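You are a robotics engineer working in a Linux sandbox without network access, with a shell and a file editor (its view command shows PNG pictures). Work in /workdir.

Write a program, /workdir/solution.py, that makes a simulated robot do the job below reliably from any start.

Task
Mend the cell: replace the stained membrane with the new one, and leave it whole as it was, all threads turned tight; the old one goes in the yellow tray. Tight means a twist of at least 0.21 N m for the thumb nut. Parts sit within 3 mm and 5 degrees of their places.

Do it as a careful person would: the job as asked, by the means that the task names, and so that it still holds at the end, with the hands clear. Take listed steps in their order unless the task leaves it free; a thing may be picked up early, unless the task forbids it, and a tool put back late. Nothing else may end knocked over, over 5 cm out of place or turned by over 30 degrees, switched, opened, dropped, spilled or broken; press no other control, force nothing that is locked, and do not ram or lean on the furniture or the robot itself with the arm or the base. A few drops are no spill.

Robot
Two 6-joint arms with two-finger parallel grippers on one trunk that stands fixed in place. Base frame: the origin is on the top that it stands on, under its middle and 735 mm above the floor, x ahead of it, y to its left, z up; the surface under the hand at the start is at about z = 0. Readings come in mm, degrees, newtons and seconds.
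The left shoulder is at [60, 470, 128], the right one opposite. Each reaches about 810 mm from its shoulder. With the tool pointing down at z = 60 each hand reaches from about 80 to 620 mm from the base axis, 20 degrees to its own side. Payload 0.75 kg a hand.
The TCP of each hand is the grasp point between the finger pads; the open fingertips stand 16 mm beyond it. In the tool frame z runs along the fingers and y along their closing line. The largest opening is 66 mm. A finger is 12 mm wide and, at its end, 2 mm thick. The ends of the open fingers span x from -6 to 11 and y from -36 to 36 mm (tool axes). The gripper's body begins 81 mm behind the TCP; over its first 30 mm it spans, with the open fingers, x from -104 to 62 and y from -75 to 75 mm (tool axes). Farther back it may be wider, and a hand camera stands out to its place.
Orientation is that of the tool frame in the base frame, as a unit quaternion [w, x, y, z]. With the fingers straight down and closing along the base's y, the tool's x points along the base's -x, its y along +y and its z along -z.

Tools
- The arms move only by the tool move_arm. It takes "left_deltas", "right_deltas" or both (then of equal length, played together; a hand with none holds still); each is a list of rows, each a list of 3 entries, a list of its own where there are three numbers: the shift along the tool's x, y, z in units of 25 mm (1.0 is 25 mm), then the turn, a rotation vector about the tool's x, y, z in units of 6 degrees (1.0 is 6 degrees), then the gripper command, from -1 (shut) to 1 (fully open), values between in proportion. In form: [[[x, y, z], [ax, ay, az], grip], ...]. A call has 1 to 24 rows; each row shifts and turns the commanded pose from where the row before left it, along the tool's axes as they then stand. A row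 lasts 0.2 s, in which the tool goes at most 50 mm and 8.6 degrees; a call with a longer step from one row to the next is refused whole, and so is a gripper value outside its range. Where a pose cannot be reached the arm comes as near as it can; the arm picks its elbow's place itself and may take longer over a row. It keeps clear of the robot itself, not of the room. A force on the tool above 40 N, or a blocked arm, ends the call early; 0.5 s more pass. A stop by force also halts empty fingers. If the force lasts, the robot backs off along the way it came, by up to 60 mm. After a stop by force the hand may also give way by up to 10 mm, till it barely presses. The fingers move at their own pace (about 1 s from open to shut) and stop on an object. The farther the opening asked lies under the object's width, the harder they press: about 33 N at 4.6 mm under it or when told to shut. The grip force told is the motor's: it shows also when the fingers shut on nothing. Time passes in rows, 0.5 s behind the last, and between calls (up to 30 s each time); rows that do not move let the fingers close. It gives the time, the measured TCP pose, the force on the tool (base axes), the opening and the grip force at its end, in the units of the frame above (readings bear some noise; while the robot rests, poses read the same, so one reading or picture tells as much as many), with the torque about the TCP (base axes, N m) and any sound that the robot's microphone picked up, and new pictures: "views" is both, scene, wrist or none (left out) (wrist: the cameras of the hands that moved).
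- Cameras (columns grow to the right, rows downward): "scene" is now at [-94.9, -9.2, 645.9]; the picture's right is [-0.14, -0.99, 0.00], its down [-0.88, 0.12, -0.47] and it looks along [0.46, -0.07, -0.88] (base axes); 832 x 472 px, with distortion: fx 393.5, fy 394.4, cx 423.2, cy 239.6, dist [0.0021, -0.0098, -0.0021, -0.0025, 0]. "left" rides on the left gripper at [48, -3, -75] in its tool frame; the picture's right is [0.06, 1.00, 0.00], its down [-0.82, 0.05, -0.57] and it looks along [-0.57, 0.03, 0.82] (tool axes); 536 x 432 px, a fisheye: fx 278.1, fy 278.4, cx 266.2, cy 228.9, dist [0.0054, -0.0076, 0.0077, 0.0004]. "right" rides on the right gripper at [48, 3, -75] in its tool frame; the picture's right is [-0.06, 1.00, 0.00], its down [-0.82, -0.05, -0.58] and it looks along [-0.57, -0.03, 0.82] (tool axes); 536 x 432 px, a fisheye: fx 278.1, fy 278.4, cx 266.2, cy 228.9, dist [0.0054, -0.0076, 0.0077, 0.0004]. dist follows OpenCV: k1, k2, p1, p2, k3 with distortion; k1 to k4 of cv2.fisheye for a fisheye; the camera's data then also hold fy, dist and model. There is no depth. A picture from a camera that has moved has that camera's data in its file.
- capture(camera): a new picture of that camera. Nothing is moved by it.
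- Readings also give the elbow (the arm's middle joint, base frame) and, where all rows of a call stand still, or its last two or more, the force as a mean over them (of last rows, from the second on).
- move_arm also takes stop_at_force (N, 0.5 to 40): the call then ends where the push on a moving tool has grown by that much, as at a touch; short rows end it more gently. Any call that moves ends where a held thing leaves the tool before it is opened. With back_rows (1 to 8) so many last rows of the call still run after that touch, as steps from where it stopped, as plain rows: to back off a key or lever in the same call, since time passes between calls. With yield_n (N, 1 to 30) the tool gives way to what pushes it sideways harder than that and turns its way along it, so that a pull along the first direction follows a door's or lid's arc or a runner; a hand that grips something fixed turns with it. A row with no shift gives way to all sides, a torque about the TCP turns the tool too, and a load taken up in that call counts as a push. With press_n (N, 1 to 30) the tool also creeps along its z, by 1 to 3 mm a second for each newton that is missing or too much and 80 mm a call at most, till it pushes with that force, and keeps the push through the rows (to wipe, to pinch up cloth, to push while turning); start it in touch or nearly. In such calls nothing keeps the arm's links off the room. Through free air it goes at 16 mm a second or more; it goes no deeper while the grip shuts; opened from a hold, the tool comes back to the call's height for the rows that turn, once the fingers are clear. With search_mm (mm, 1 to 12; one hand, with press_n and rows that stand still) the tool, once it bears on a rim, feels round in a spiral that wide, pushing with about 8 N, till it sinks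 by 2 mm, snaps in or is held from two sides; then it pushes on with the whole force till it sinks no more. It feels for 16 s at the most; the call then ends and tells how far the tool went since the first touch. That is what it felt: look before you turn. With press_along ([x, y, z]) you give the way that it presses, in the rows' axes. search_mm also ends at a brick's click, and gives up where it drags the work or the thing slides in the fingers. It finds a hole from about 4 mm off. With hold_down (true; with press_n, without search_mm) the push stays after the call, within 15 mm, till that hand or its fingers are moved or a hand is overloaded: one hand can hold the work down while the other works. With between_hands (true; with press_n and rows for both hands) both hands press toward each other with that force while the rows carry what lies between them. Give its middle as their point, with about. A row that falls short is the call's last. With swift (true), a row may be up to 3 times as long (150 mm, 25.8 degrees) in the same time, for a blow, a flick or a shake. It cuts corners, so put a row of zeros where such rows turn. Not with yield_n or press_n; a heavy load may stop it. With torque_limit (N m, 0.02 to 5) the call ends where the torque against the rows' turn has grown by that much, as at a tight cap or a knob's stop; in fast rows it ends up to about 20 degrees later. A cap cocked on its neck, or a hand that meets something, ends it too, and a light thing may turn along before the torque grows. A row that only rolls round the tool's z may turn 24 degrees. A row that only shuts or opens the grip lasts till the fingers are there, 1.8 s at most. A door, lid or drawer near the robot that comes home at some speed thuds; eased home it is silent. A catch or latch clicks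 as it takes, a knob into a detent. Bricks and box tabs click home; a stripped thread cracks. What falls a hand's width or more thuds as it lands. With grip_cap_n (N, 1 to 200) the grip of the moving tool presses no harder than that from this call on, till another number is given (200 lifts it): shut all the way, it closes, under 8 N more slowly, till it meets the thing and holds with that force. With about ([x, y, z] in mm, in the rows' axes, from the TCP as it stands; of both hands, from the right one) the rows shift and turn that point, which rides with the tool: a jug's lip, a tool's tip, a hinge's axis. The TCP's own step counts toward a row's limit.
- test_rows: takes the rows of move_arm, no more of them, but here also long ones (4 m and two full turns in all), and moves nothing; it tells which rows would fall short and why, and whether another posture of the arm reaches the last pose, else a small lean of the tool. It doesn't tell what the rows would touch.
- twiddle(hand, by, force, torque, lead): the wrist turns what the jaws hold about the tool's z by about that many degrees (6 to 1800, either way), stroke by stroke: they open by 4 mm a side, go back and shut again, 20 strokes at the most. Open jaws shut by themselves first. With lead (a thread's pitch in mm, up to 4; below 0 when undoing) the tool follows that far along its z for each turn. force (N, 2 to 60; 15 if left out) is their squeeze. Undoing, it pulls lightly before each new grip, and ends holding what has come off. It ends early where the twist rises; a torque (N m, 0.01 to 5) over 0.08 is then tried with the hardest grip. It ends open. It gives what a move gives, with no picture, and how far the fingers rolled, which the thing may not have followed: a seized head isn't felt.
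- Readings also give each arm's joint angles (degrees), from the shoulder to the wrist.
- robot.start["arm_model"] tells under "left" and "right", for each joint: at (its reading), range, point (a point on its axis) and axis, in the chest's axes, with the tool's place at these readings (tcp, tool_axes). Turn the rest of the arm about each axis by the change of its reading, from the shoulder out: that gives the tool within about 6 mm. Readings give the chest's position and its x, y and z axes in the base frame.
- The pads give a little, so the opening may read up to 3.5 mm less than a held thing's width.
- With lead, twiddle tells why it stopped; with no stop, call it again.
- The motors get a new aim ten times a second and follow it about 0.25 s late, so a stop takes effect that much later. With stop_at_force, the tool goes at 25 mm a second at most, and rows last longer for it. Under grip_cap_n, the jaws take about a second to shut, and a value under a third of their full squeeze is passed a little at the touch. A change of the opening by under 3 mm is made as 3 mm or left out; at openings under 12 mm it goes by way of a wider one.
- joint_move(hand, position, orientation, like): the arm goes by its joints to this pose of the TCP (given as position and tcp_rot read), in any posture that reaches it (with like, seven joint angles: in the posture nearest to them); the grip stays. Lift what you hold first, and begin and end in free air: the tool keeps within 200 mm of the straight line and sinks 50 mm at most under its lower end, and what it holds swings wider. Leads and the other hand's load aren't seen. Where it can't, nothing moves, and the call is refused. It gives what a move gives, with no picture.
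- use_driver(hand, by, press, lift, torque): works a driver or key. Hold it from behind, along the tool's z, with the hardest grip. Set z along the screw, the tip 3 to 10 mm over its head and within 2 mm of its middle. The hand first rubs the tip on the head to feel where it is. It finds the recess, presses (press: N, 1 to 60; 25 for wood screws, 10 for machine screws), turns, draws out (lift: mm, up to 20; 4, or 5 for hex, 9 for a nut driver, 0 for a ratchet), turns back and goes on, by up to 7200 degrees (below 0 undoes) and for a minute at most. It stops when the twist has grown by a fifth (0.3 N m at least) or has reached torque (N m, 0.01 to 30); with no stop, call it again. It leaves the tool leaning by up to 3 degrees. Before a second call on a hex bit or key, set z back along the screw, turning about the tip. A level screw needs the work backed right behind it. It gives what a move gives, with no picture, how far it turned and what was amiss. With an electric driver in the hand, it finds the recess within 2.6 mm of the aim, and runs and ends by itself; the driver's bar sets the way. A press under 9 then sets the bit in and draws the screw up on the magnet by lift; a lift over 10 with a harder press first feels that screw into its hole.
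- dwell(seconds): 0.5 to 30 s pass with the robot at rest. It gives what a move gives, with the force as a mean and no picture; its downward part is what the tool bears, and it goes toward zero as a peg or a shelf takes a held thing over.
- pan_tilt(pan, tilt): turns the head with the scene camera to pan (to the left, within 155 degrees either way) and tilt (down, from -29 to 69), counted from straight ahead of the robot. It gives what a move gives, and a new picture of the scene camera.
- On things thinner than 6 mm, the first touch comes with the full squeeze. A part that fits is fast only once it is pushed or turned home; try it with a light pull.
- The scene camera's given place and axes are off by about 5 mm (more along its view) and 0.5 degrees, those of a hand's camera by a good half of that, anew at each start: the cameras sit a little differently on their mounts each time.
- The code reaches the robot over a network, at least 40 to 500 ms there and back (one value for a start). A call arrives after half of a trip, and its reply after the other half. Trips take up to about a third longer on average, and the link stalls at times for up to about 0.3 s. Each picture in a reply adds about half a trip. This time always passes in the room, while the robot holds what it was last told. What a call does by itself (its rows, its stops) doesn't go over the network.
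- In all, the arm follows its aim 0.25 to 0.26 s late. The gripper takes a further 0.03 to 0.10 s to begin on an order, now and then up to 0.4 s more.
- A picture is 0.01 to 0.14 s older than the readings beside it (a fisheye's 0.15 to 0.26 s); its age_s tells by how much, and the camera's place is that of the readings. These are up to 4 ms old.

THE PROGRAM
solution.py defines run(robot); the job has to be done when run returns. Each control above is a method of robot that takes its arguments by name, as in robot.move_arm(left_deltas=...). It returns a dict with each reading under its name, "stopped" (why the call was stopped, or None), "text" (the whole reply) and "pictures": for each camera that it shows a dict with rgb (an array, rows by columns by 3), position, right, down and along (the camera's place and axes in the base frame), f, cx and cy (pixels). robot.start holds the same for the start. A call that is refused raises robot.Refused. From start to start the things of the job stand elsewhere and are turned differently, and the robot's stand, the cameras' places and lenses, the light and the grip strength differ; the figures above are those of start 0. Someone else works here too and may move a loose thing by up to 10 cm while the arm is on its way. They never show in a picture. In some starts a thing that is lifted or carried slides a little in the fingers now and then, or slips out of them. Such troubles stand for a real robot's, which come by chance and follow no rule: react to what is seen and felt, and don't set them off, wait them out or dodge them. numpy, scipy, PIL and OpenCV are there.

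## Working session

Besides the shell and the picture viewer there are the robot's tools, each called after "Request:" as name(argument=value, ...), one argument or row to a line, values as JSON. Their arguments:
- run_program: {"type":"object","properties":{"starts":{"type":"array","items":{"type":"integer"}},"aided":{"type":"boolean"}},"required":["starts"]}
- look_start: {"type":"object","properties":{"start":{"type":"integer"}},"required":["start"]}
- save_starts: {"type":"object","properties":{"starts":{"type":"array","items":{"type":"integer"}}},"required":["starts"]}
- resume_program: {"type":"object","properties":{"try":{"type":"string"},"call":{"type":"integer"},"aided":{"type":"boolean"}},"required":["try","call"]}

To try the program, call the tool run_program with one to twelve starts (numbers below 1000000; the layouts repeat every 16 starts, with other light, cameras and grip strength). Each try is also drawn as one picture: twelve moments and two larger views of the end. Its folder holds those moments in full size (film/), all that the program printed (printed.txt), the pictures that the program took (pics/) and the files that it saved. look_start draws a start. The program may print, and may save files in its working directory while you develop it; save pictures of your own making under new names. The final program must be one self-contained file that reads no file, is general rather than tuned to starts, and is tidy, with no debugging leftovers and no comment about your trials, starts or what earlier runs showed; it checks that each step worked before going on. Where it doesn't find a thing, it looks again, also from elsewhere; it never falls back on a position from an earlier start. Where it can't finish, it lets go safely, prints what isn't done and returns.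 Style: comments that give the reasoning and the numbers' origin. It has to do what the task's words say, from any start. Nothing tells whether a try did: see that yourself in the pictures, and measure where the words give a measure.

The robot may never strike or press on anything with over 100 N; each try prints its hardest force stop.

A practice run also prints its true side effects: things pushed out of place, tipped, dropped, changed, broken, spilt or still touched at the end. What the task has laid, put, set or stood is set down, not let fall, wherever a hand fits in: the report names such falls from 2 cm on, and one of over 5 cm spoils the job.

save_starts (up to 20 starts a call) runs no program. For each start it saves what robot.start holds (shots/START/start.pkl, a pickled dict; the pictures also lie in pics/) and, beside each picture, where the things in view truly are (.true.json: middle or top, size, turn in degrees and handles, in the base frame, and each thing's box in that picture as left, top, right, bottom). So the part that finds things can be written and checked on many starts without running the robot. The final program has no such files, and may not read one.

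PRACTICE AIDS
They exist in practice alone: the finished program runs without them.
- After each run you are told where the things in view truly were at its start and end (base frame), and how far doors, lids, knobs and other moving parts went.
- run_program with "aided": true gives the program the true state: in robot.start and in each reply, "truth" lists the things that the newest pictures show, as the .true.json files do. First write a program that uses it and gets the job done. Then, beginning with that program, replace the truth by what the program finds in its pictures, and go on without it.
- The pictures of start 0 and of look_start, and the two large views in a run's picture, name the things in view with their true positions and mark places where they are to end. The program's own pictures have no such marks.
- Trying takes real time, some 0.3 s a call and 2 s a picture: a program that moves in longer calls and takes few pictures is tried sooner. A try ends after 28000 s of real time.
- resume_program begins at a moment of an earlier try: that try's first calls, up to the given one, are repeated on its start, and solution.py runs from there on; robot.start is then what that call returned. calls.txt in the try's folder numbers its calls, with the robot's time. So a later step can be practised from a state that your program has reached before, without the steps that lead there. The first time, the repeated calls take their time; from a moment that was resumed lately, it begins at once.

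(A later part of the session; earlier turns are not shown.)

```bash
cd /workdir; sed -n 1081,1480p solution.py
```

```text
        if rest and arm.held_up(shift(z=3) @ T):
            raise Trouble('the %s hand is held up on its way down' % arm.side)

    def park(self, arm):
        """To its own side, where it hides nothing from the scene camera."""
        self.at_work = arm
        self.travel(arm, flat(200, arm.sign * 330, 270, arm.sign * 110) @ DOWN, rest=0)
        self.at_work = None

    def clear(self):
        if self.at_work:
            self.park(self.at_work)

    # ---- looking

    def scene(self):
        return View(self.robot.capture(camera='scene')['pictures']['scene'])

    def seek(self, thing, heights, least):
        """Looks for a thing all over the table, ahead and, unless it is plain to see, to both sides."""
        finds = []
        for pan in [0] if thing.round else [0, 25, -25]:
            view = View(self.robot.pan_tilt(pan=pan, tilt=69)['pictures']['scene'])
            if thing.round:  # a nut is so small that only a new dark spot can be trusted
                view.blind = self.dark
            found = spot(view, self.scene_fix @ view.T, thing, heights, (200, 0), 420, SCENE_DOUBT)
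            finds.append(self.best(thing, found))
            if finds[-1][0] > 1.5 * least:
                break
        if pan:
            self.robot.pan_tilt(pan=0, tilt=69)
        score, T, z = max(finds, key=lambda f: f[0])
        if score < least:
            raise Trouble('the %s is not to be seen' % thing.name)
        thing.T = levelled(turned_like(T, thing.T) if thing.round else T, z)

    def best(self, thing, found):
        """The first of these finds that is neither the camera's mast nor another thing of much the same colour."""
        alike = [t for t in self.lying() + self.screwed
                 if t is not thing and t.T is not None and thing.likeness(t.colour) > 0.1]
        near = [25, 25, 20] if thing.round else [15, 15, 8]  # plates may lie on one another
        for score, T, z in found:
            top = app(T, [0, 0, thing.height])
            if np.hypot(*top[:2]) > 65 and not any((np.abs(app(t.T, [0, 0, t.height]) - top) < near).all()
                                                   for t in alike):
                return score, T, z
        return 0, None, 0

    def survey(self):
        for arm in self.arms:
            self.park(arm)
        self.scene_fix, cell = np.eye(4), whole_cell(self.stack)
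        self.seek(cell, [0], 0.25)
        self.find_tray()
        self.seek(self.new, [REST_TOP], 0.2)
        self.rest = levelled(self.new.T, 0)
        view = self.scene()
        self.dark = cv2.dilate(np.uint8(self.nuts[0].likeness(view.img, view) > 0.3), np.ones((7, 7))) > 0
        if not self.knows_cell:
            self.cal.x[-3:] = cell.T[0, 3], cell.T[1, 3], yaw_of(cell.T)
        links = self.links()
        for arm in self.arms:
            if any(arm is self.nearest(self.stud(n)) for n in self.nuts):
                self.learn_cell(arm)
        # The scene camera is off by up to 15 mm, but much alike for all things.
        self.scene_fix = shift(*(self.cal.cell() - cell.T)[:3, 3])
        self.tray.T, self.new.T, self.rest = (self.scene_fix @ T for T in (self.tray.T, self.new.T, self.rest))
        for n in self.nuts:
            n.T = self.stud(n) @ shift(z=self.height())
        self.table.update(view, self.scene_fix @ view.T, self.low_things() + self.high_things(), links)
        self.plan_places()

    def stud(self, nut):
        return self.cal.cell() @ shift(nut.u)

    def height(self):
        return SEAT + sum(p.height for p in self.stack)

    def look_at_cell(self, arm, view, doubt=np.zeros(6)):
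        return arm.look(view, cell_shape(self.stack, [n.u for n in self.screwed]), self.cal.cell, doubt)

    def learn_cell(self, arm):
        """Looks at the cell from several sides, which tells its place and this arm's errors."""
        arm.set_jaws(66)
        views = (40, 0, 185, 0), (70, 0, 135, 0), (40, 40, 135, 30), (40, -30, 150, -30), (15, 0, 135, 0)
        good = 0
        for u, v, z, yaw in 2 * views:
            self.travel(arm, arm.facing(self.cal.cell()) @ flat(u, arm.sign * v, z, arm.sign * yaw) @ DOWN)
            arm.mounted = arm.mounted or arm.find_mount()
            good += self.look_at_cell(arm, arm.picture()) is not None
            if good >= 5 and arm.mounted:
                self.knows_cell.append(arm)
                return
        raise Trouble('the %s hand does not make out the cell' % arm.side)

    def lying(self):
        away = self.stack + self.screwed + [arm.held for arm in self.arms] + [self.astray]
        return [t for t in [self.tray, self.old, self.new] + self.covers + self.nuts if t not in away]

    def low_things(self, but=None):
        """The corners of what the gripper's body passes over; it stays 98 mm above the table."""
        cell = self.cal.cell()
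        fixed = [(self.rest, 110, 70, REST_TOP), (cell, 160, 69, 29), (cell, 206, 24, 6), (cell, LENGTH, 56, 85),
                 (np.eye(4), 100, 100, 20)]  # the last is the foot of the camera's mast
        loose = [app(t.T, t.corners()) for t in self.lying() if t is not but]
        return loose + [app(T, block(a, b, 0, top)) for T, a, b, top in fixed]

    def high_things(self):
        """The studs with their nuts, and the mast."""
        return [app(self.cal.cell(), block(LENGTH, 2 * NUT_R, 0, 102)), block(60, 60, 0, 102)]

    def links(self):
        return [P for arm in self.arms for P in arm.links()]

    def spot_and_cost(self, thing, arms, near, **options):
        kept = [app(T, P) for other, T in self.places.values() if other is not thing for P in Table.needs(other, 14)]
        return self.table.room(thing, arms, near, self.low_things(thing), self.high_things(), kept, **options)

    def free_spot(self, thing, arms, near, **options):
        return self.spot_and_cost(thing, arms, near, **options)[0]

    def plan_places(self):
        """Keeps spots free: one that both arms reach, one for the pile and one for each nut."""
        cell, self.places = self.cal.cell(), {}
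        wanted = [('between', self.new, self.arms, cell)]
        if all(self.arm_for(a, b).distance(b) < REACH for a, b in ((cell, self.tray.T), (self.new.T, cell))):
            wanted = []
        wanted += [('pile', self.covers[-1], [self.nearest(cell)], cell)]
        wanted += [(n.name, n, [self.nearest(self.stud(n))], self.stud(n)) for n in self.nuts]
        for name, thing, arms, near in wanted:
            T = self.free_spot(thing, arms, near)
            if T is not None:
                self.places[name] = thing, T

    def room(self, name, thing, arms):
        """The spot kept under this name if it is still free, else the nearest that is."""
        view = self.scene()
        self.table.update(view, self.scene_fix @ view.T, self.low_things() + self.high_things(), self.links())
        T = self.free_spot(thing, arms, self.places.pop(name, (thing, self.cal.cell()))[1])
        if T is None:
            raise Trouble('there is no room for the ' + thing.name)
        self.places[name] = thing, T
        return T

    def tops(self, thing, T, margin=0):
        """The heights of what the thing could lie on at T, or within the margin of it."""
        cell = self.cal.cell()
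        tops = [(self.tray.T, TRAY_FLOOR), (self.rest, REST_TOP), (cell, self.height()), (cell, STUD_TOP)]
        tops += [(t.T, t.T[2, 3] + t.height) for t in self.lying() if t not in (thing, self.tray) and t.flat]
        heights = {z for S, z in tops if over(S, T, 170 + 2 * margin, 90 + 2 * margin)}
        covered = over(self.tray.T, T, 170, 90) or over(self.rest, T, 110, 70) or over(cell, T, 160, 69)
        return heights if covered and not margin else heights | {0}

    def lay(self, thing, T):
        """Takes in that a thing is at T; flat on the table or on a known thing, if it is that near."""
        z = min(self.tops(thing, T), key=lambda z: abs(z - T[2, 3]))
        thing.flat = abs(z - T[2, 3]) < 5 and tilt_of(T) < 4
        thing.T = levelled(T, z) if thing.flat else T

    def find(self, arm, thing, view):
        """Finds a thing that should lie flat about under the hand camera, or on the table near by."""
        found = spot(view, arm.eye(), thing, {thing.T[2, 3], 0}, thing.T[:2, 3], 130, spread(3, 3, 2, 3))
        score, T, z = self.best(thing, found)
        if score < 0.25:
            return False
        if thing.round:  # it stays turned as suits the hand
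            T = turned_like(T, thing.T)
        T = arm.look(view, thing.shape, levelled(T, z), spread(10, 0.3, 0.3, 5), near=T)
        if T is not None:
            thing.T = levelled(T, z)
        return T is not None

    def look_again(self, arm, thing, view):
        """Whether the thing still lies where it did; takes its place more exactly."""
        T = arm.look(view, thing.shape, thing.T, spread(2.5, 0.3, 0.3, 2) if thing.flat else spread(3, 3, 4, 3))
        if T is None or thing.match(view, inv(arm.eye()) @ T) < 0.3:
            return False
        if thing.flat:
            thing.T = levelled(T, thing.T[2, 3])
        else:
            self.lay(thing, T)
        return True

    def seen_at(self, arm, thing, T, doubt):
        """The thing's pose if it is to be seen at about T, else None."""
        view = self.picture(arm)
        seen = arm.look(view, thing.shape, T, doubt)
        return seen if seen is not None and thing.match(view, inv(arm.eye()) @ seen) > 0.3 else None

    def picture(self, arm):
        return self.measure(arm) if arm.held else arm.picture()

    def measure(self, arm):
        """Takes the pose of the held thing in the fingers. Returns the picture with the thing masked out."""
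        view, thing = arm.picture(), arm.held
        for scale in (1, 4):
            # The jaws fix it across them, so it can only shift along x and z and turn about y.
            doubt = np.r_[1.5 * scale, 0.7, 1.2 * scale, np.radians([1, 1.5 * scale, 0.7])]
            found = fit(view, thing.shape, inv(arm.camera()) @ arm.hold, np.diag(doubt ** 2))
            if found.quality > 0.4 and thing.match(view, found.C) > 0.3:
                arm.hold = arm.camera() @ found.C
                view.blind |= thing.hides(view, found.C)
                return view
        raise Trouble('the %s is not to be seen in the fingers' % thing.name)

    # ---- taking and putting

    def grip_pose(self, arm, thing, T):
        if thing.round:
            return arm.facing(T) @ shift(z=NUT_HEAD + TIP) @ DOWN
        # The tips stay above whatever the plate lies on, also on the low side of one that leans.
        least = 2.5 if thing in self.covers else 1.5  # in the pile, each lies on one that is 2 mm wider
        return arm.facing(T) @ shift(GRIP_U, 0, max(least, thing.height - 10, 7 * abs(T[2, 1])) + TIP) @ DOWN

    def shut_on(self, arm, thing, higher=0):
        """Grips the thing from just above it."""
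        G = shift(z=higher) @ self.grip_pose(arm, thing, thing.T)
        arm.go(G @ shift(z=-3), step=8)
        arm.settle(G, across=2.0, along=0.7, tries=7)
        if np.abs(arm.error(G)[:3]).max() > (2.5 if thing.flat else 5):
            raise Trouble('the fingers do not get down beside the ' + thing.name)
        arm.jaws(0)
        if arm.opening > thing.squeezed + 0.35 and higher < 2:  # they have caught the plate below as well
            arm.jaws(min(thing.width + 14, 66))
            return self.shut_on(arm, thing, higher + 1)
        if not arm.grips(thing):
            raise Trouble('the fingers have missed the ' + thing.name)
        arm.held, arm.hold = thing, inv(G) @ arm.facing(thing.T)
        arm.hold[[0, 2], 3] = (inv(arm.where()) @ thing.T)[[0, 2], 3]

    def hover(self, arm, thing):
        """Finds the thing with the hand's camera, from above where it was."""
        G = shift(z=70) @ self.grip_pose(arm, thing, thing.T)
        if arm.held:  # from the side, or the load would hide it
            G = min((G @ shift(-25, v) for v in (-90, 90)), key=lambda T: abs(T[0, 3] - 230))
        else:
            arm.set_jaws(min(thing.width + 14, 66))
        self.travel(arm, self.above(arm, G))
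        arm.mounted = arm.mounted or arm.find_mount()
        find = self.find if thing.flat else self.look_again
        if not find(arm, thing, self.picture(arm)):
            self.astray = thing
            raise Trouble('the %s is not where it was' % thing.name)

    def cramped(self, arm, thing):
        """Whether a thing that has come to lie elsewhere than it was put leaves no room for the hand."""
        if thing.T[2, 3] != 0 or any(np.hypot(*gap(T, thing.T)[:2]) < 8 for _, T in self.places.values()):
            return False
        T = self.free_spot(thing, [arm], thing.T, fussy=False)
        if T is not None and thing.any_side:
            thing.T = turned_like(thing.T, T)
        return T is not None and np.abs(gap(T, thing.T) * [1, 1, 1, 0, 0, 30]).max() > 3

    def off_the_cell(self, thing):
        """For a nut right beside the cell, the way straight out from that; else zero.

        The fingers' backs slope out by 20 degrees, so the hand has to lean that way by as much.
        """
        cell = self.cal.cell()
        return np.sign((inv(cell) @ thing.T)[1, 3]) * cell[:2, 1] * (thing.round and over(cell, thing.T, 180, 136))

    def drag(self, arm, thing):
        """Draws the thing to a free spot with the fingertips pressed on its top, in the middle if that is solid."""
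        T = self.free_spot(thing, [arm], thing.T, dragged=True)
        top = 2 * NUT_R - 3 if thing.tip % 180 else thing.height
        away = self.off_the_cell(thing)
        if thing.any_side:  # the fingers then spread along what is in the way
            thing.T = heading(thing.T, thing.T[:2, 3] + away if away.any() else T[:2, 3])
            T = turned_like(T, thing.T)
        arm.set_jaws(14 if thing.round else 24)
        G = arm.facing(thing.T) @ shift(STUD_U if thing.window else 0, 0, top)
        G = G @ turn('y', 20 * G[:2, 0] @ away) @ shift(-TIP_X, 0, TIP) @ DOWN
        self.travel(arm, shift(z=15) @ G)
        arm.settle(shift(z=6) @ G, across=2, along=2, tries=3)
        if np.abs(arm.error(shift(z=6) @ G)[:3]).max() > 5:
            raise Trouble('the fingers do not get down onto the ' + thing.name)
        G = shift(z=-6) @ G  # which presses with about 6 N
        goal = T @ inv(thing.T) @ G
        arm.go(G, goal, step=4, rest=3)
        arm.go(shift(*np.clip(arm.error(goal)[:2], -10, 10)) @ goal, step=4, rest=3)  # the loaded arm trails
        arm.go(shift(z=30) @ arm.where(), step=8)
        thing.T = T

    def take_from_table(self, arm, thing):
        self.hover(arm, thing)
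        if self.off_the_cell(thing).any() and thing.T[2, 3] == 0:  # under a leaning hand, a drag would tip it
            self.set_upright(thing)
            self.hover(arm, thing)
        if self.cramped(arm, thing):
            # The other arm takes over if it has a much freer way.
            arm = min((a for a in self.arms if a is arm or a in self.knows_cell and a.distance(thing.T) < REACH),
                      key=lambda a: self.spot_and_cost(thing, [a], thing.T, dragged=True)[1] + 150 * (a is not arm))
            if arm is not self.at_work:
                self.hover(arm, thing)
            self.drag(arm, thing)
            self.hover(arm, thing)
            if self.cramped(arm, thing):
                self.astray = thing
                raise Trouble('the %s has not come free' % thing.name)
        for above in (50, 20):
            self.travel(arm, self.grip_pose(arm, thing, thing.T) @ shift(z=-above))
            if not self.look_again(arm, thing, arm.picture()):
                raise Trouble('the %s has been moved' % thing.name)
        self.shut_on(arm, thing)
        arm.go(shift(z=35) @ arm.where(), step=10, rest=2)

    def take_from_cell(self, arm, thing):
        arm.set_jaws(thing.width + 14)
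        for u, z in ((60, 135), (GRIP_U + 10, 125)):
            self.travel(arm, arm.facing(self.cal.cell()) @ shift(u, 0, z) @ DOWN)
            seen = self.look_at_cell(arm, arm.picture())
        if seen is None:
            raise Trouble('the cell does not look as it should')
        thing.T, thing.flat = self.cal.cell() @ shift(z=self.height() - thing.height), True
        self.shut_on(arm, thing)
        thing.squeezed = arm.opening
        self.stack.remove(thing)
        arm.go(shift(z=CLEAR - thing.T[2, 3]) @ self.grip_pose(arm, thing, thing.T), step=6, rest=2)

    def fetch(self, thing, goal=None):
        """Returns an arm that holds the thing and reaches the goal."""
        arm = next((arm for arm in self.arms if arm.held is thing), None)
        if arm is None:
            if thing in self.screwed:
                take, source = self.unscrew, self.stud(thing)
            elif thing in self.stack:
                take, source = self.take_from_cell, self.cal.cell()
            else:
                take, source = self.take_from_table, thing.T
            arm = self.arm_for(source, source if goal is None else goal)
            if arm not in self.knows_cell and arm.distance(self.cal.cell()) < REACH:
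                self.learn_cell(arm)
            take(arm, thing)
            arm = self.at_work
            self.measure(arm)
        if goal is not None and arm is not self.nearest(goal) and (thing.round or arm.distance(goal) >= REACH):
            self.put(arm, self.room('between', thing, self.arms))
            return self.fetch(thing, goal)
        return arm

    def lower(self, arm, T):
        """Lowers the held thing until it rests at about T. A hard push would make it slide."""
        for beyond in (1, 3.5, 6):
            arm.shake_to(arm.placing(shift(z=-beyond) @ T))
            if arm.held_pose()[2, 3] < T[2, 3] + 0.7 + 0.65 * beyond:  # the height may be read 3 mm off
                return
        raise Trouble('the %s does not come to rest at its place' % arm.held.name)

    def release(self, arm, T):
        thing = arm.held
        thing.T, thing.flat = levelled(arm.held_pose(), T[2, 3]), True
        # The arm's push is taken back first, or the fingers would sink as they open.
        arm.play(arm.between(arm.command, arm.aim(arm.where()), 10))
        arm.jaws(thing.width + 10)
        arm.held = None

    def put(self, arm, T):
        """Sets the held thing down at T."""
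        thing, T = arm.held, arm.facing(T)
        self.travel(arm, arm.placing(shift(z=35) @ T))
        self.measure(arm)
        arm.go(arm.placing(shift(z=9) @ T), step=8)
        arm.settle(arm.placing(shift(z=6) @ T), across=2, along=2, tries=3)
        self.lower(arm, T)
        self.release(arm, T)
        arm.go(shift(z=40) @ arm.where(), step=10, rest=3)
        if not self.look_again(arm, thing, arm.picture()):
            raise Trouble('the %s does not lie as it was put' % thing.name)

    # ---- the plates

    def plate_off(self, thing, below):
        """The plates are piled up, so that they come to hand in the order in which they go back."""
        arm = self.fetch(thing)
        if below and arm.distance(below.T) < REACH + 20:
            self.hover(arm, below)
            self.put(arm, below.T @ shift(z=below.height))
        else:
            self.put(arm, self.room('pile', thing, [arm]))

    def find_tray(self):
        self.clear()
        self.seek(self.tray, [0], 0.22)

    def in_tray(self):
        place = app(inv(self.tray.T), self.old.T[:3, 3]) if self.old in self.lying() else np.inf
        return self.old.flat and (np.abs(place) < [70, 45, 14]).all()

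    def scrap(self):
        if self.in_tray():
            self.find_tray()
            self.hover(self.nearest(self.old.T), self.old)
        if self.in_tray():
            return
        arm = self.fetch(self.old, self.tray.T)
        self.travel(arm, arm.placing(arm.facing(self.tray.T) @ shift(z=CLEAR)))
        # The scene camera sees in under the hand whether the tray is still there.
        view = self.scene()
        score, T, _ = spot(view, self.scene_fix @ view.T, self.tray, [0], self.tray.T[:2, 3], 130, SCENE_DOUBT)[0]
        if score < 0.2 or np.hypot(*gap(self.tray.T, T)[:2]) > 10 or abs(T[:3, 0] @ self.tray.T[:3, 1]) > 0.15:
```

```bash
cd /workdir; sed -n 1481,1845p solution.py
```

```text
            self.find_tray()
        # From just above the rim, the hand's camera sees that on both sides of the load.
        self.travel(arm, arm.placing(arm.facing(self.tray.T) @ shift(z=self.tray.height + 14)))
        T = self.seen_at(arm, self.tray, self.tray.T, spread(10, 2, 1, 4))
        if T is not None:
            self.tray.T = levelled(T, 0)
        self.put(arm, self.tray.T @ shift(z=TRAY_FLOOR))

    def plate_on(self, thing):
        if thing in self.stack:
            return
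        arm = self.fetch(thing, self.cal.cell())
        self.slide_home(arm, self.onto_studs(arm))

    def sight_studs(self, arm):
        """Measures the held thing and, past it or through its hole, the cell. Returns the cell's pose."""
        # The load bends the arm a little further than the filter knows.
        seen = self.look_at_cell(arm, self.measure(arm), spread(0.6, 0.3, 0, 0))
        return self.cal.cell() if seen is None else levelled(seen, 0)

    def shake_down(self, arm, place, z, tries):
        """Shakes the held thing down its studs to the height z, never pushing far beyond where it is.

        Where it sticks, it is tried ever farther aside. Returns the place at which it sank, or None.
        """
        stuck = 0
        while arm.held_pose()[2, 3] > z + 2:
            if stuck == tries:
                return None
            before = arm.held_pose()[2, 3]
            # Steps of the golden angle fill a disc evenly, here about 1.5 mm apart.
            aside = place @ shift(*app(turn('z', 137.5 * stuck), [0.85 * np.sqrt(max(0, stuck - 1)), 0, 0]))
            T = arm.placing(aside @ shift(z=max(z - 3, before - 7)))
            arm.shake_to(T, 1.4 + 0.4 * min(stuck, 3))
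            arm.correct(arm.error(T) * [0.5, 0.5, 0, 0.5, 0.5, 0.5])
            place, stuck = (aside, 0) if arm.held_pose()[2, 3] < before - 1.5 else (place, stuck + 1)
        return place

    def onto_studs(self, arm):
        cell = arm.facing(self.cal.cell())
        self.travel(arm, arm.placing(cell @ shift(z=CLEAR)))
        self.measure(arm)
        for tries in (4, 8, 14):
            arm.settle(arm.placing(cell @ shift(z=STUD_TOP + 7)), across=1.5, along=2, tries=3)
            cell = arm.facing(self.sight_studs(arm))
            arm.settle(arm.placing(cell @ shift(z=STUD_TOP + 4)), across=0.8, along=2, tries=4)
            place = self.shake_down(arm, cell, STUD_TOP - 7, tries)
            if place is not None:
                return place
            arm.go(arm.placing(cell @ shift(z=STUD_TOP + 9)), step=6, rest=2)
            self.measure(arm)
        raise Trouble('the %s does not go onto the studs' % arm.held.name)

    def slide_home(self, arm, cell):
        thing, T = arm.held, cell @ shift(z=self.height())
        # A plate that rubs on a stud catches on the ledge where the thread ends.
        if self.shake_down(arm, cell, LEDGE - 5, 8) is None:
            raise Trouble('the %s sticks on the studs' % thing.name)
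        if arm.held_pose()[2, 3] > T[2, 3] + 6:
            arm.go(arm.placing(shift(z=4) @ T), step=4)
        self.lower(arm, T)
        self.release(arm, T)
        arm.go(cell @ shift(GRIP_U, 0, CLEAR + TIP) @ DOWN, step=10, rest=3)
        if self.seen_at(arm, thing, T, spread(0.8, 0.4, 0.3, 0.6)) is None:
            self.astray = thing
            raise Trouble('the %s does not lie on the cell as it should' % thing.name)
        self.stack.append(thing)

    # ---- the nuts

    def onto_nut(self, arm, thing):
        """Brings the open fingers round the nut on its stud. Returns how high the nut's foot is."""
        arm.set_jaws(42)
        T = self.stud(thing) @ shift(z=self.height() + 3)
        self.travel(arm, shift(z=26) @ self.grip_pose(arm, thing, T))
        T = self.seen_at(arm, thing, T, spread(0.5, 3, 0, 0))
        if T is None:
            self.astray = thing
            raise Trouble('the %s is not to be seen on its stud' % thing.name)
        thing.T = levelled(T, max(T[2, 3], self.height()))
        G = self.grip_pose(arm, thing, shift(z=0.5) @ thing.T)
        arm.go(shift(z=4) @ G, step=8)
        arm.settle(G, across=1.0, along=1.5)
        return thing.T[2, 3]

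    def unscrew(self, arm, thing):
        self.onto_nut(arm, thing)
        home = arm.roll_at()
        for stroke in range(12):  # it takes some six turns
            arm.roll_to(ROLL)
            arm.jaws(0)
            if not arm.grips(thing):
                raise Trouble('the fingers have missed the ' + thing.name)
            low = arm.where()[2, 3]
            # Told to rise by 16 mm, the soft arm pulls with some 10 N; only a free nut lets it.
            arm.rise(16)
            arm.roll(-2 * ROLL)
            if arm.where()[2, 3] > low + 6:
                break
            arm.rise(-16 + PITCH * 2 * ROLL / 360)
            arm.jaws(40)
        else:
            raise Trouble('the %s does not come off' % thing.name)
        self.screwed.remove(thing)
        arm.held, arm.hold = thing, inv(shift(z=NUT_HEAD + TIP - 0.5) @ DOWN)
        arm.rise(12)
        arm.roll_to(home)

    def nut_off(self, thing):
        arm = self.fetch(thing)
        self.put(arm, self.room(thing.name, thing, [arm]))

    def grip_anew(self, arm, thing):
        """Takes the fingers back round the nut for the next clockwise stroke."""
        arm.jaws(40)
        arm.roll_to(-ROLL)
        arm.jaws(0)
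        if not arm.grips(thing):
            raise Trouble('the fingers have missed the ' + thing.name)

    def start_thread(self, arm):
        """Sets the held nut on its stud and gives it a turn. Tells whether the thread has taken."""
        thing = arm.held
        # From here the stud shows just beside the nut.
        self.travel(arm, arm.placing(arm.facing(self.stud(thing)) @ shift(-22, 0, CLEAR)))
        stud = arm.facing(self.sight_studs(arm) @ shift(thing.u))
        arm.go(arm.placing(stud @ shift(z=STUD_TOP + 10)))
        arm.settle(arm.placing(stud @ shift(z=STUD_TOP + 4)), across=0.7, along=2, tries=5)
        stud = self.shake_down(arm, stud, STUD_TOP - 4, 10)  # it sinks by 3 mm before the thread begins
        if stud is None:
            arm.rise(20)
            return False
        arm.shake_to(arm.placing(stud @ shift(z=STUD_TOP - 5)))
        arm.roll_to(ROLL, step=14, rise=-1, torque_limit=0.1)
        self.grip_anew(arm, thing)
        arm.roll(2 * ROLL, step=14, rise=-2 * PITCH, torque_limit=0.1)
        if arm.rise(20) > 5:
            return False
        arm.rise(-19)
        return True

    def run_down(self, arm, thing, free=0):
        """Turns the nut until it meets the clamp plate; for so many strokes it is known to run free."""
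        for stroke in range(9):
            self.grip_anew(arm, thing)
            # The stop comes a moment late, and fingers that slip on the knurl for long roll off it.
            step = 14 if stroke < free else 7
            if arm.roll(2 * ROLL, step=step, rise=-PITCH * 2 * ROLL / 360, torque_limit=0.06):
                arm.jaws(40)
                arm.go(self.above(arm, arm.where()), step=10)
                return
        raise Trouble('the %s does not come down' % thing.name)

    def nut_on(self, thing):
        if thing in self.screwed:
            arm = self.nearest(self.stud(thing))
            self.onto_nut(arm, thing)
            return self.run_down(arm, thing)
        arm = self.fetch(thing, self.stud(thing))
        if not any(self.start_thread(arm) for _ in range(3)):
            raise Trouble('the %s does not take on its stud' % thing.name)
        self.screwed.append(thing)
        arm.held, thing.T = None, self.stud(thing) @ shift(z=self.height())
        self.run_down(arm, thing, free=4)  # it takes some six turns in all

    def tighten(self, thing):
        arm = self.nearest(self.stud(thing))
        if thing not in self.screwed:
            self.nut_on(thing)
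        if self.onto_nut(arm, thing) > self.height() + 3:
            self.unscrew(arm, thing)
            raise Trouble('the %s stuck on its way down' % thing.name)
        # The wrist's own friction shows in the torque, so that is felt first, with the fingers open.
        arm.roll(-30)
        friction = []
        for _ in range(4):
            arm.roll(3, rest=2)
            friction.append(arm.moment[2])
        arm.jaws(0)
        twists = [0, 0]
        while len(twists) < 25 and min(twists[-2:]) < TWIST:  # it grows by 0.02 N m a degree
            arm.roll(2, rest=2)
            twists.append(arm.moment[2] - np.mean(friction))
        if np.mean(twists[-2:]) < 1.25 * TIGHT:
            self.run_down(arm, thing)
            raise Trouble('the %s took a twist of only %.2f N m' % (thing.name, max(twists)))
        arm.jaws(40)
        arm.go(self.above(arm, arm.where()), step=10)

    # ---- after trouble

    def raise_hand(self):
        """Brings the hand up. What has slipped out of it, or does not come along, is then astray."""
        arm = self.at_work
        if arm is None:
            return
        if arm.held:
            arm.jaws(0)
            here, thing = arm.where(), arm.held
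            thing.T = arm.held_pose()
            if arm.grips(thing):
                arm.go(self.above(arm, here), step=8, rest=2)
                if arm.error(self.above(arm, here))[2] < 10:
                    return
                arm.go(here, step=8)
            self.astray, arm.held = thing, None
        if arm.opening > 3:
            arm.jaws(min(66, arm.opening + 12))
        arm.go(self.above(arm, arm.where()), step=8, rest=2)

    def glance(self, arm, thing, T):
        """Whether the thing, fallen in any way, is to be seen with the hand at the level pose T."""
        self.travel(arm, T @ DOWN)
        arm.mounted = arm.mounted or arm.find_mount()
        view, centre = arm.picture(), thing.T[:2, 3]
        if not thing.round:
            score, T, _ = self.best(thing, spot(view, arm.eye(), thing, [0, 20, 40, 65, 90], centre, 130,
                                                spread(5, 9, 10, 5)))
            if score > 0.35:
                self.lay(thing, T)
            return score > 0.35
        found = [how_it_lies(view, arm.eye(), thing, T) for z in self.tops(thing, thing.T, 130)
                 for T in sweep(view, arm.eye(), thing, z, centre, 130, 4) if z in self.tops(thing, T)]
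        # A nut scores about 20, other dark things up to 10, but the ribs of the membrane's rest up to 19.
        found = [(score * (0.6 if T[2, 3] == REST_TOP else 1), T, tip) for score, T, tip in found]
        score, T, tip = self.best(thing, sorted(found, key=lambda f: -f[0]))
        if score > 12:
            thing.T, thing.tip = T if tip % 180 else turned_like(T, thing.T), tip
        return score > 12

    def scan(self, thing):
        """Looks for a thing with a hand's camera, from several sides."""
        arm = self.nearest(thing.T)
        if arm.held:
            return False
        arm.set_jaws(66)
        near = arm.facing(levelled(thing.T, 0))
        for u, v in ((30, 0), (50, 60), (50, -60)):
            if self.glance(arm, thing, near @ shift(u, v, 150)):
                # How a nut lies is sure only where no finger hides a part of it.
                if not thing.round or self.glance(arm, thing, pose(near[:3, :3], thing.T[:3, 3]) @ shift(25, 0, 130)):
                    return True
        return False

    def locate(self, thing):
        with suppress(Trouble):  # where it was last seen may be out of reach
            if self.scan(thing):
                return
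        self.clear()
        self.seek(thing, [0, 20, 40], 0.15)
        if not self.scan(thing) and not any(arm.held for arm in self.arms):
            raise Trouble('the %s is not to be found' % thing.name)

    def turn_over(self, arm, thing, S):
        """Takes a fallen nut and sets it down at S, leaning along its x, which turns the nut towards upright.

        The gripper's body lets the hand lean by 45 degrees with its camera low, and by 35 the other way.
        A nut that is upside down falls back unless it gets both, so it is first brought to S as it is.
        So is one that stands upright beside the cell.
        """
        lean, turned = 0, 45
        if thing.tip == 0:
            lean, turned, thing.T = -20, 0, heading(thing.T, thing.T[:2, 3] - self.off_the_cell(thing))
        elif thing.tip == 180 and np.hypot(*gap(S, thing.T)[:2]) < 12:
            lean, turned, thing.T = 35, 80, turned_like(thing.T, S)
        elif thing.tip == 180:
            turned, thing.T = 0, arm.facing(thing.T) @ turn('z', 180)
        N = thing.T @ tipped(thing.tip)
        G = pose(thing.T[:3, :3], app(N, [0, 0, NUT_MIDDLE])) @ turn('y', lean) @ turn('z', 180)
        G = G @ shift(-TIP_X, 0, TIP - 2.5) @ DOWN
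        arm.set_jaws(50)
        self.travel(arm, G @ shift(z=-45))
        seen = arm.look(arm.picture(), thing.shape, N, spread(3, 3, 3, 3))
        if seen is None:
            raise Trouble('the %s has rolled on' % thing.name)
        N, G = (shift(*(seen - N)[:2, 3]) @ T for T in (N, G))
        arm.go(G @ shift(z=-3), step=8)
        arm.settle(G, across=2.0, along=1.2, tries=4)
        arm.jaws(0)
        if not arm.grips(thing):
            raise Trouble('the fingers have missed the ' + thing.name)
        grip = inv(N) @ arm.where()
        # If it does not get down there, it goes back.
        for T, tip in ((S @ turn('z', 180), thing.tip - turned), (thing.T, thing.tip)):
            thing.T, P = T, T @ tipped(tip) @ grip
            arm.go(self.above(arm, arm.where()), step=10)
            self.travel(arm, shift(z=20) @ P)
            arm.settle(shift(z=6) @ P, across=3, along=2, tries=3)
            arm.shake_to(shift(z=-2) @ P)
            if arm.error(P)[2] > -6:
                break
        arm.jaws(50)
        arm.go(P @ shift(z=-50), step=10)

    def set_upright(self, thing):
        arm = self.nearest(thing.T)
        for aside in (-65, 65):  # leaning straight towards the shoulder would stretch the wrist out
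            near = heading(levelled(thing.T, 0), arm.shoulder[:2]) @ turn('z', aside * arm.sign)
            S = self.free_spot(thing, [arm], near, fussy=False, leaning=True)
            if S is not None:
                break
        else:
            raise Trouble('there is no room to turn the %s over' % thing.name)
        for _ in range(7):  # from upside down it takes four rounds
            if thing.tip and np.hypot(*gap(S, thing.T)[:2]) > 25 and self.cramped(arm, thing):
                self.drag(arm, thing)
            else:
                self.turn_over(arm, thing, S)
            self.locate(thing)
            if not thing.tip:
                return
        raise Trouble('the %s does not come to lie upright' % thing.name)

    def trace(self, thing):
        """Finds a thing that has slipped or been moved, and takes in whether it is on the cell."""
        if thing in self.screwed:
            self.screwed.remove(thing)
        self.locate(thing)
        if thing.tip:
            self.set_upright(thing)
        x, y, z = app(inv(self.cal.cell()), thing.T[:3, 3])
        if thing.round and np.hypot(x - thing.u, y) < 4 and self.height() - 5 < z < STUD_TOP + 3:
            self.screwed.append(thing)
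        elif not thing.round and np.hypot(x, y) < 4 and thing.flat and abs(z - self.height()) < 1:
            self.stack.append(thing)

    def recover(self):
        self.raise_hand()
        if self.astray:
            self.trace(self.astray)
            self.astray = None
            self.find_tray()  # whatever moved the one may have moved the other

    def set_down(self):
        """Puts what the hand still holds on a free spot."""
        arm = self.at_work
        T = self.free_spot(arm.held, [arm], levelled(arm.held_pose(), 0)) if arm and arm.held else None
        if T is not None:
            self.travel(arm, arm.placing(shift(z=20) @ arm.facing(T)))
            arm.go(arm.placing(arm.facing(T)), step=4, rest=3)
            self.release(arm, T)

    def give_up(self):
        for action in (self.raise_hand, self.set_down, self.raise_hand, self.clear):
            with suppress(*self.troubles):
                action()


def run(robot):
    job = Job(robot)
    steps = job.steps()
    for k, (what, step) in enumerate(steps):
        for attempt in range(8):
            try:
                if attempt:
                    job.recover()
                step()
                break
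            except job.troubles as trouble:
                print('Trouble while trying to %s: %s.' % (what, trouble))
        else:
            job.give_up()
            print('Not done: %s.' % '; '.join(what for what, _ in steps[k:]))
            return
    print('The cell is mended.')
```

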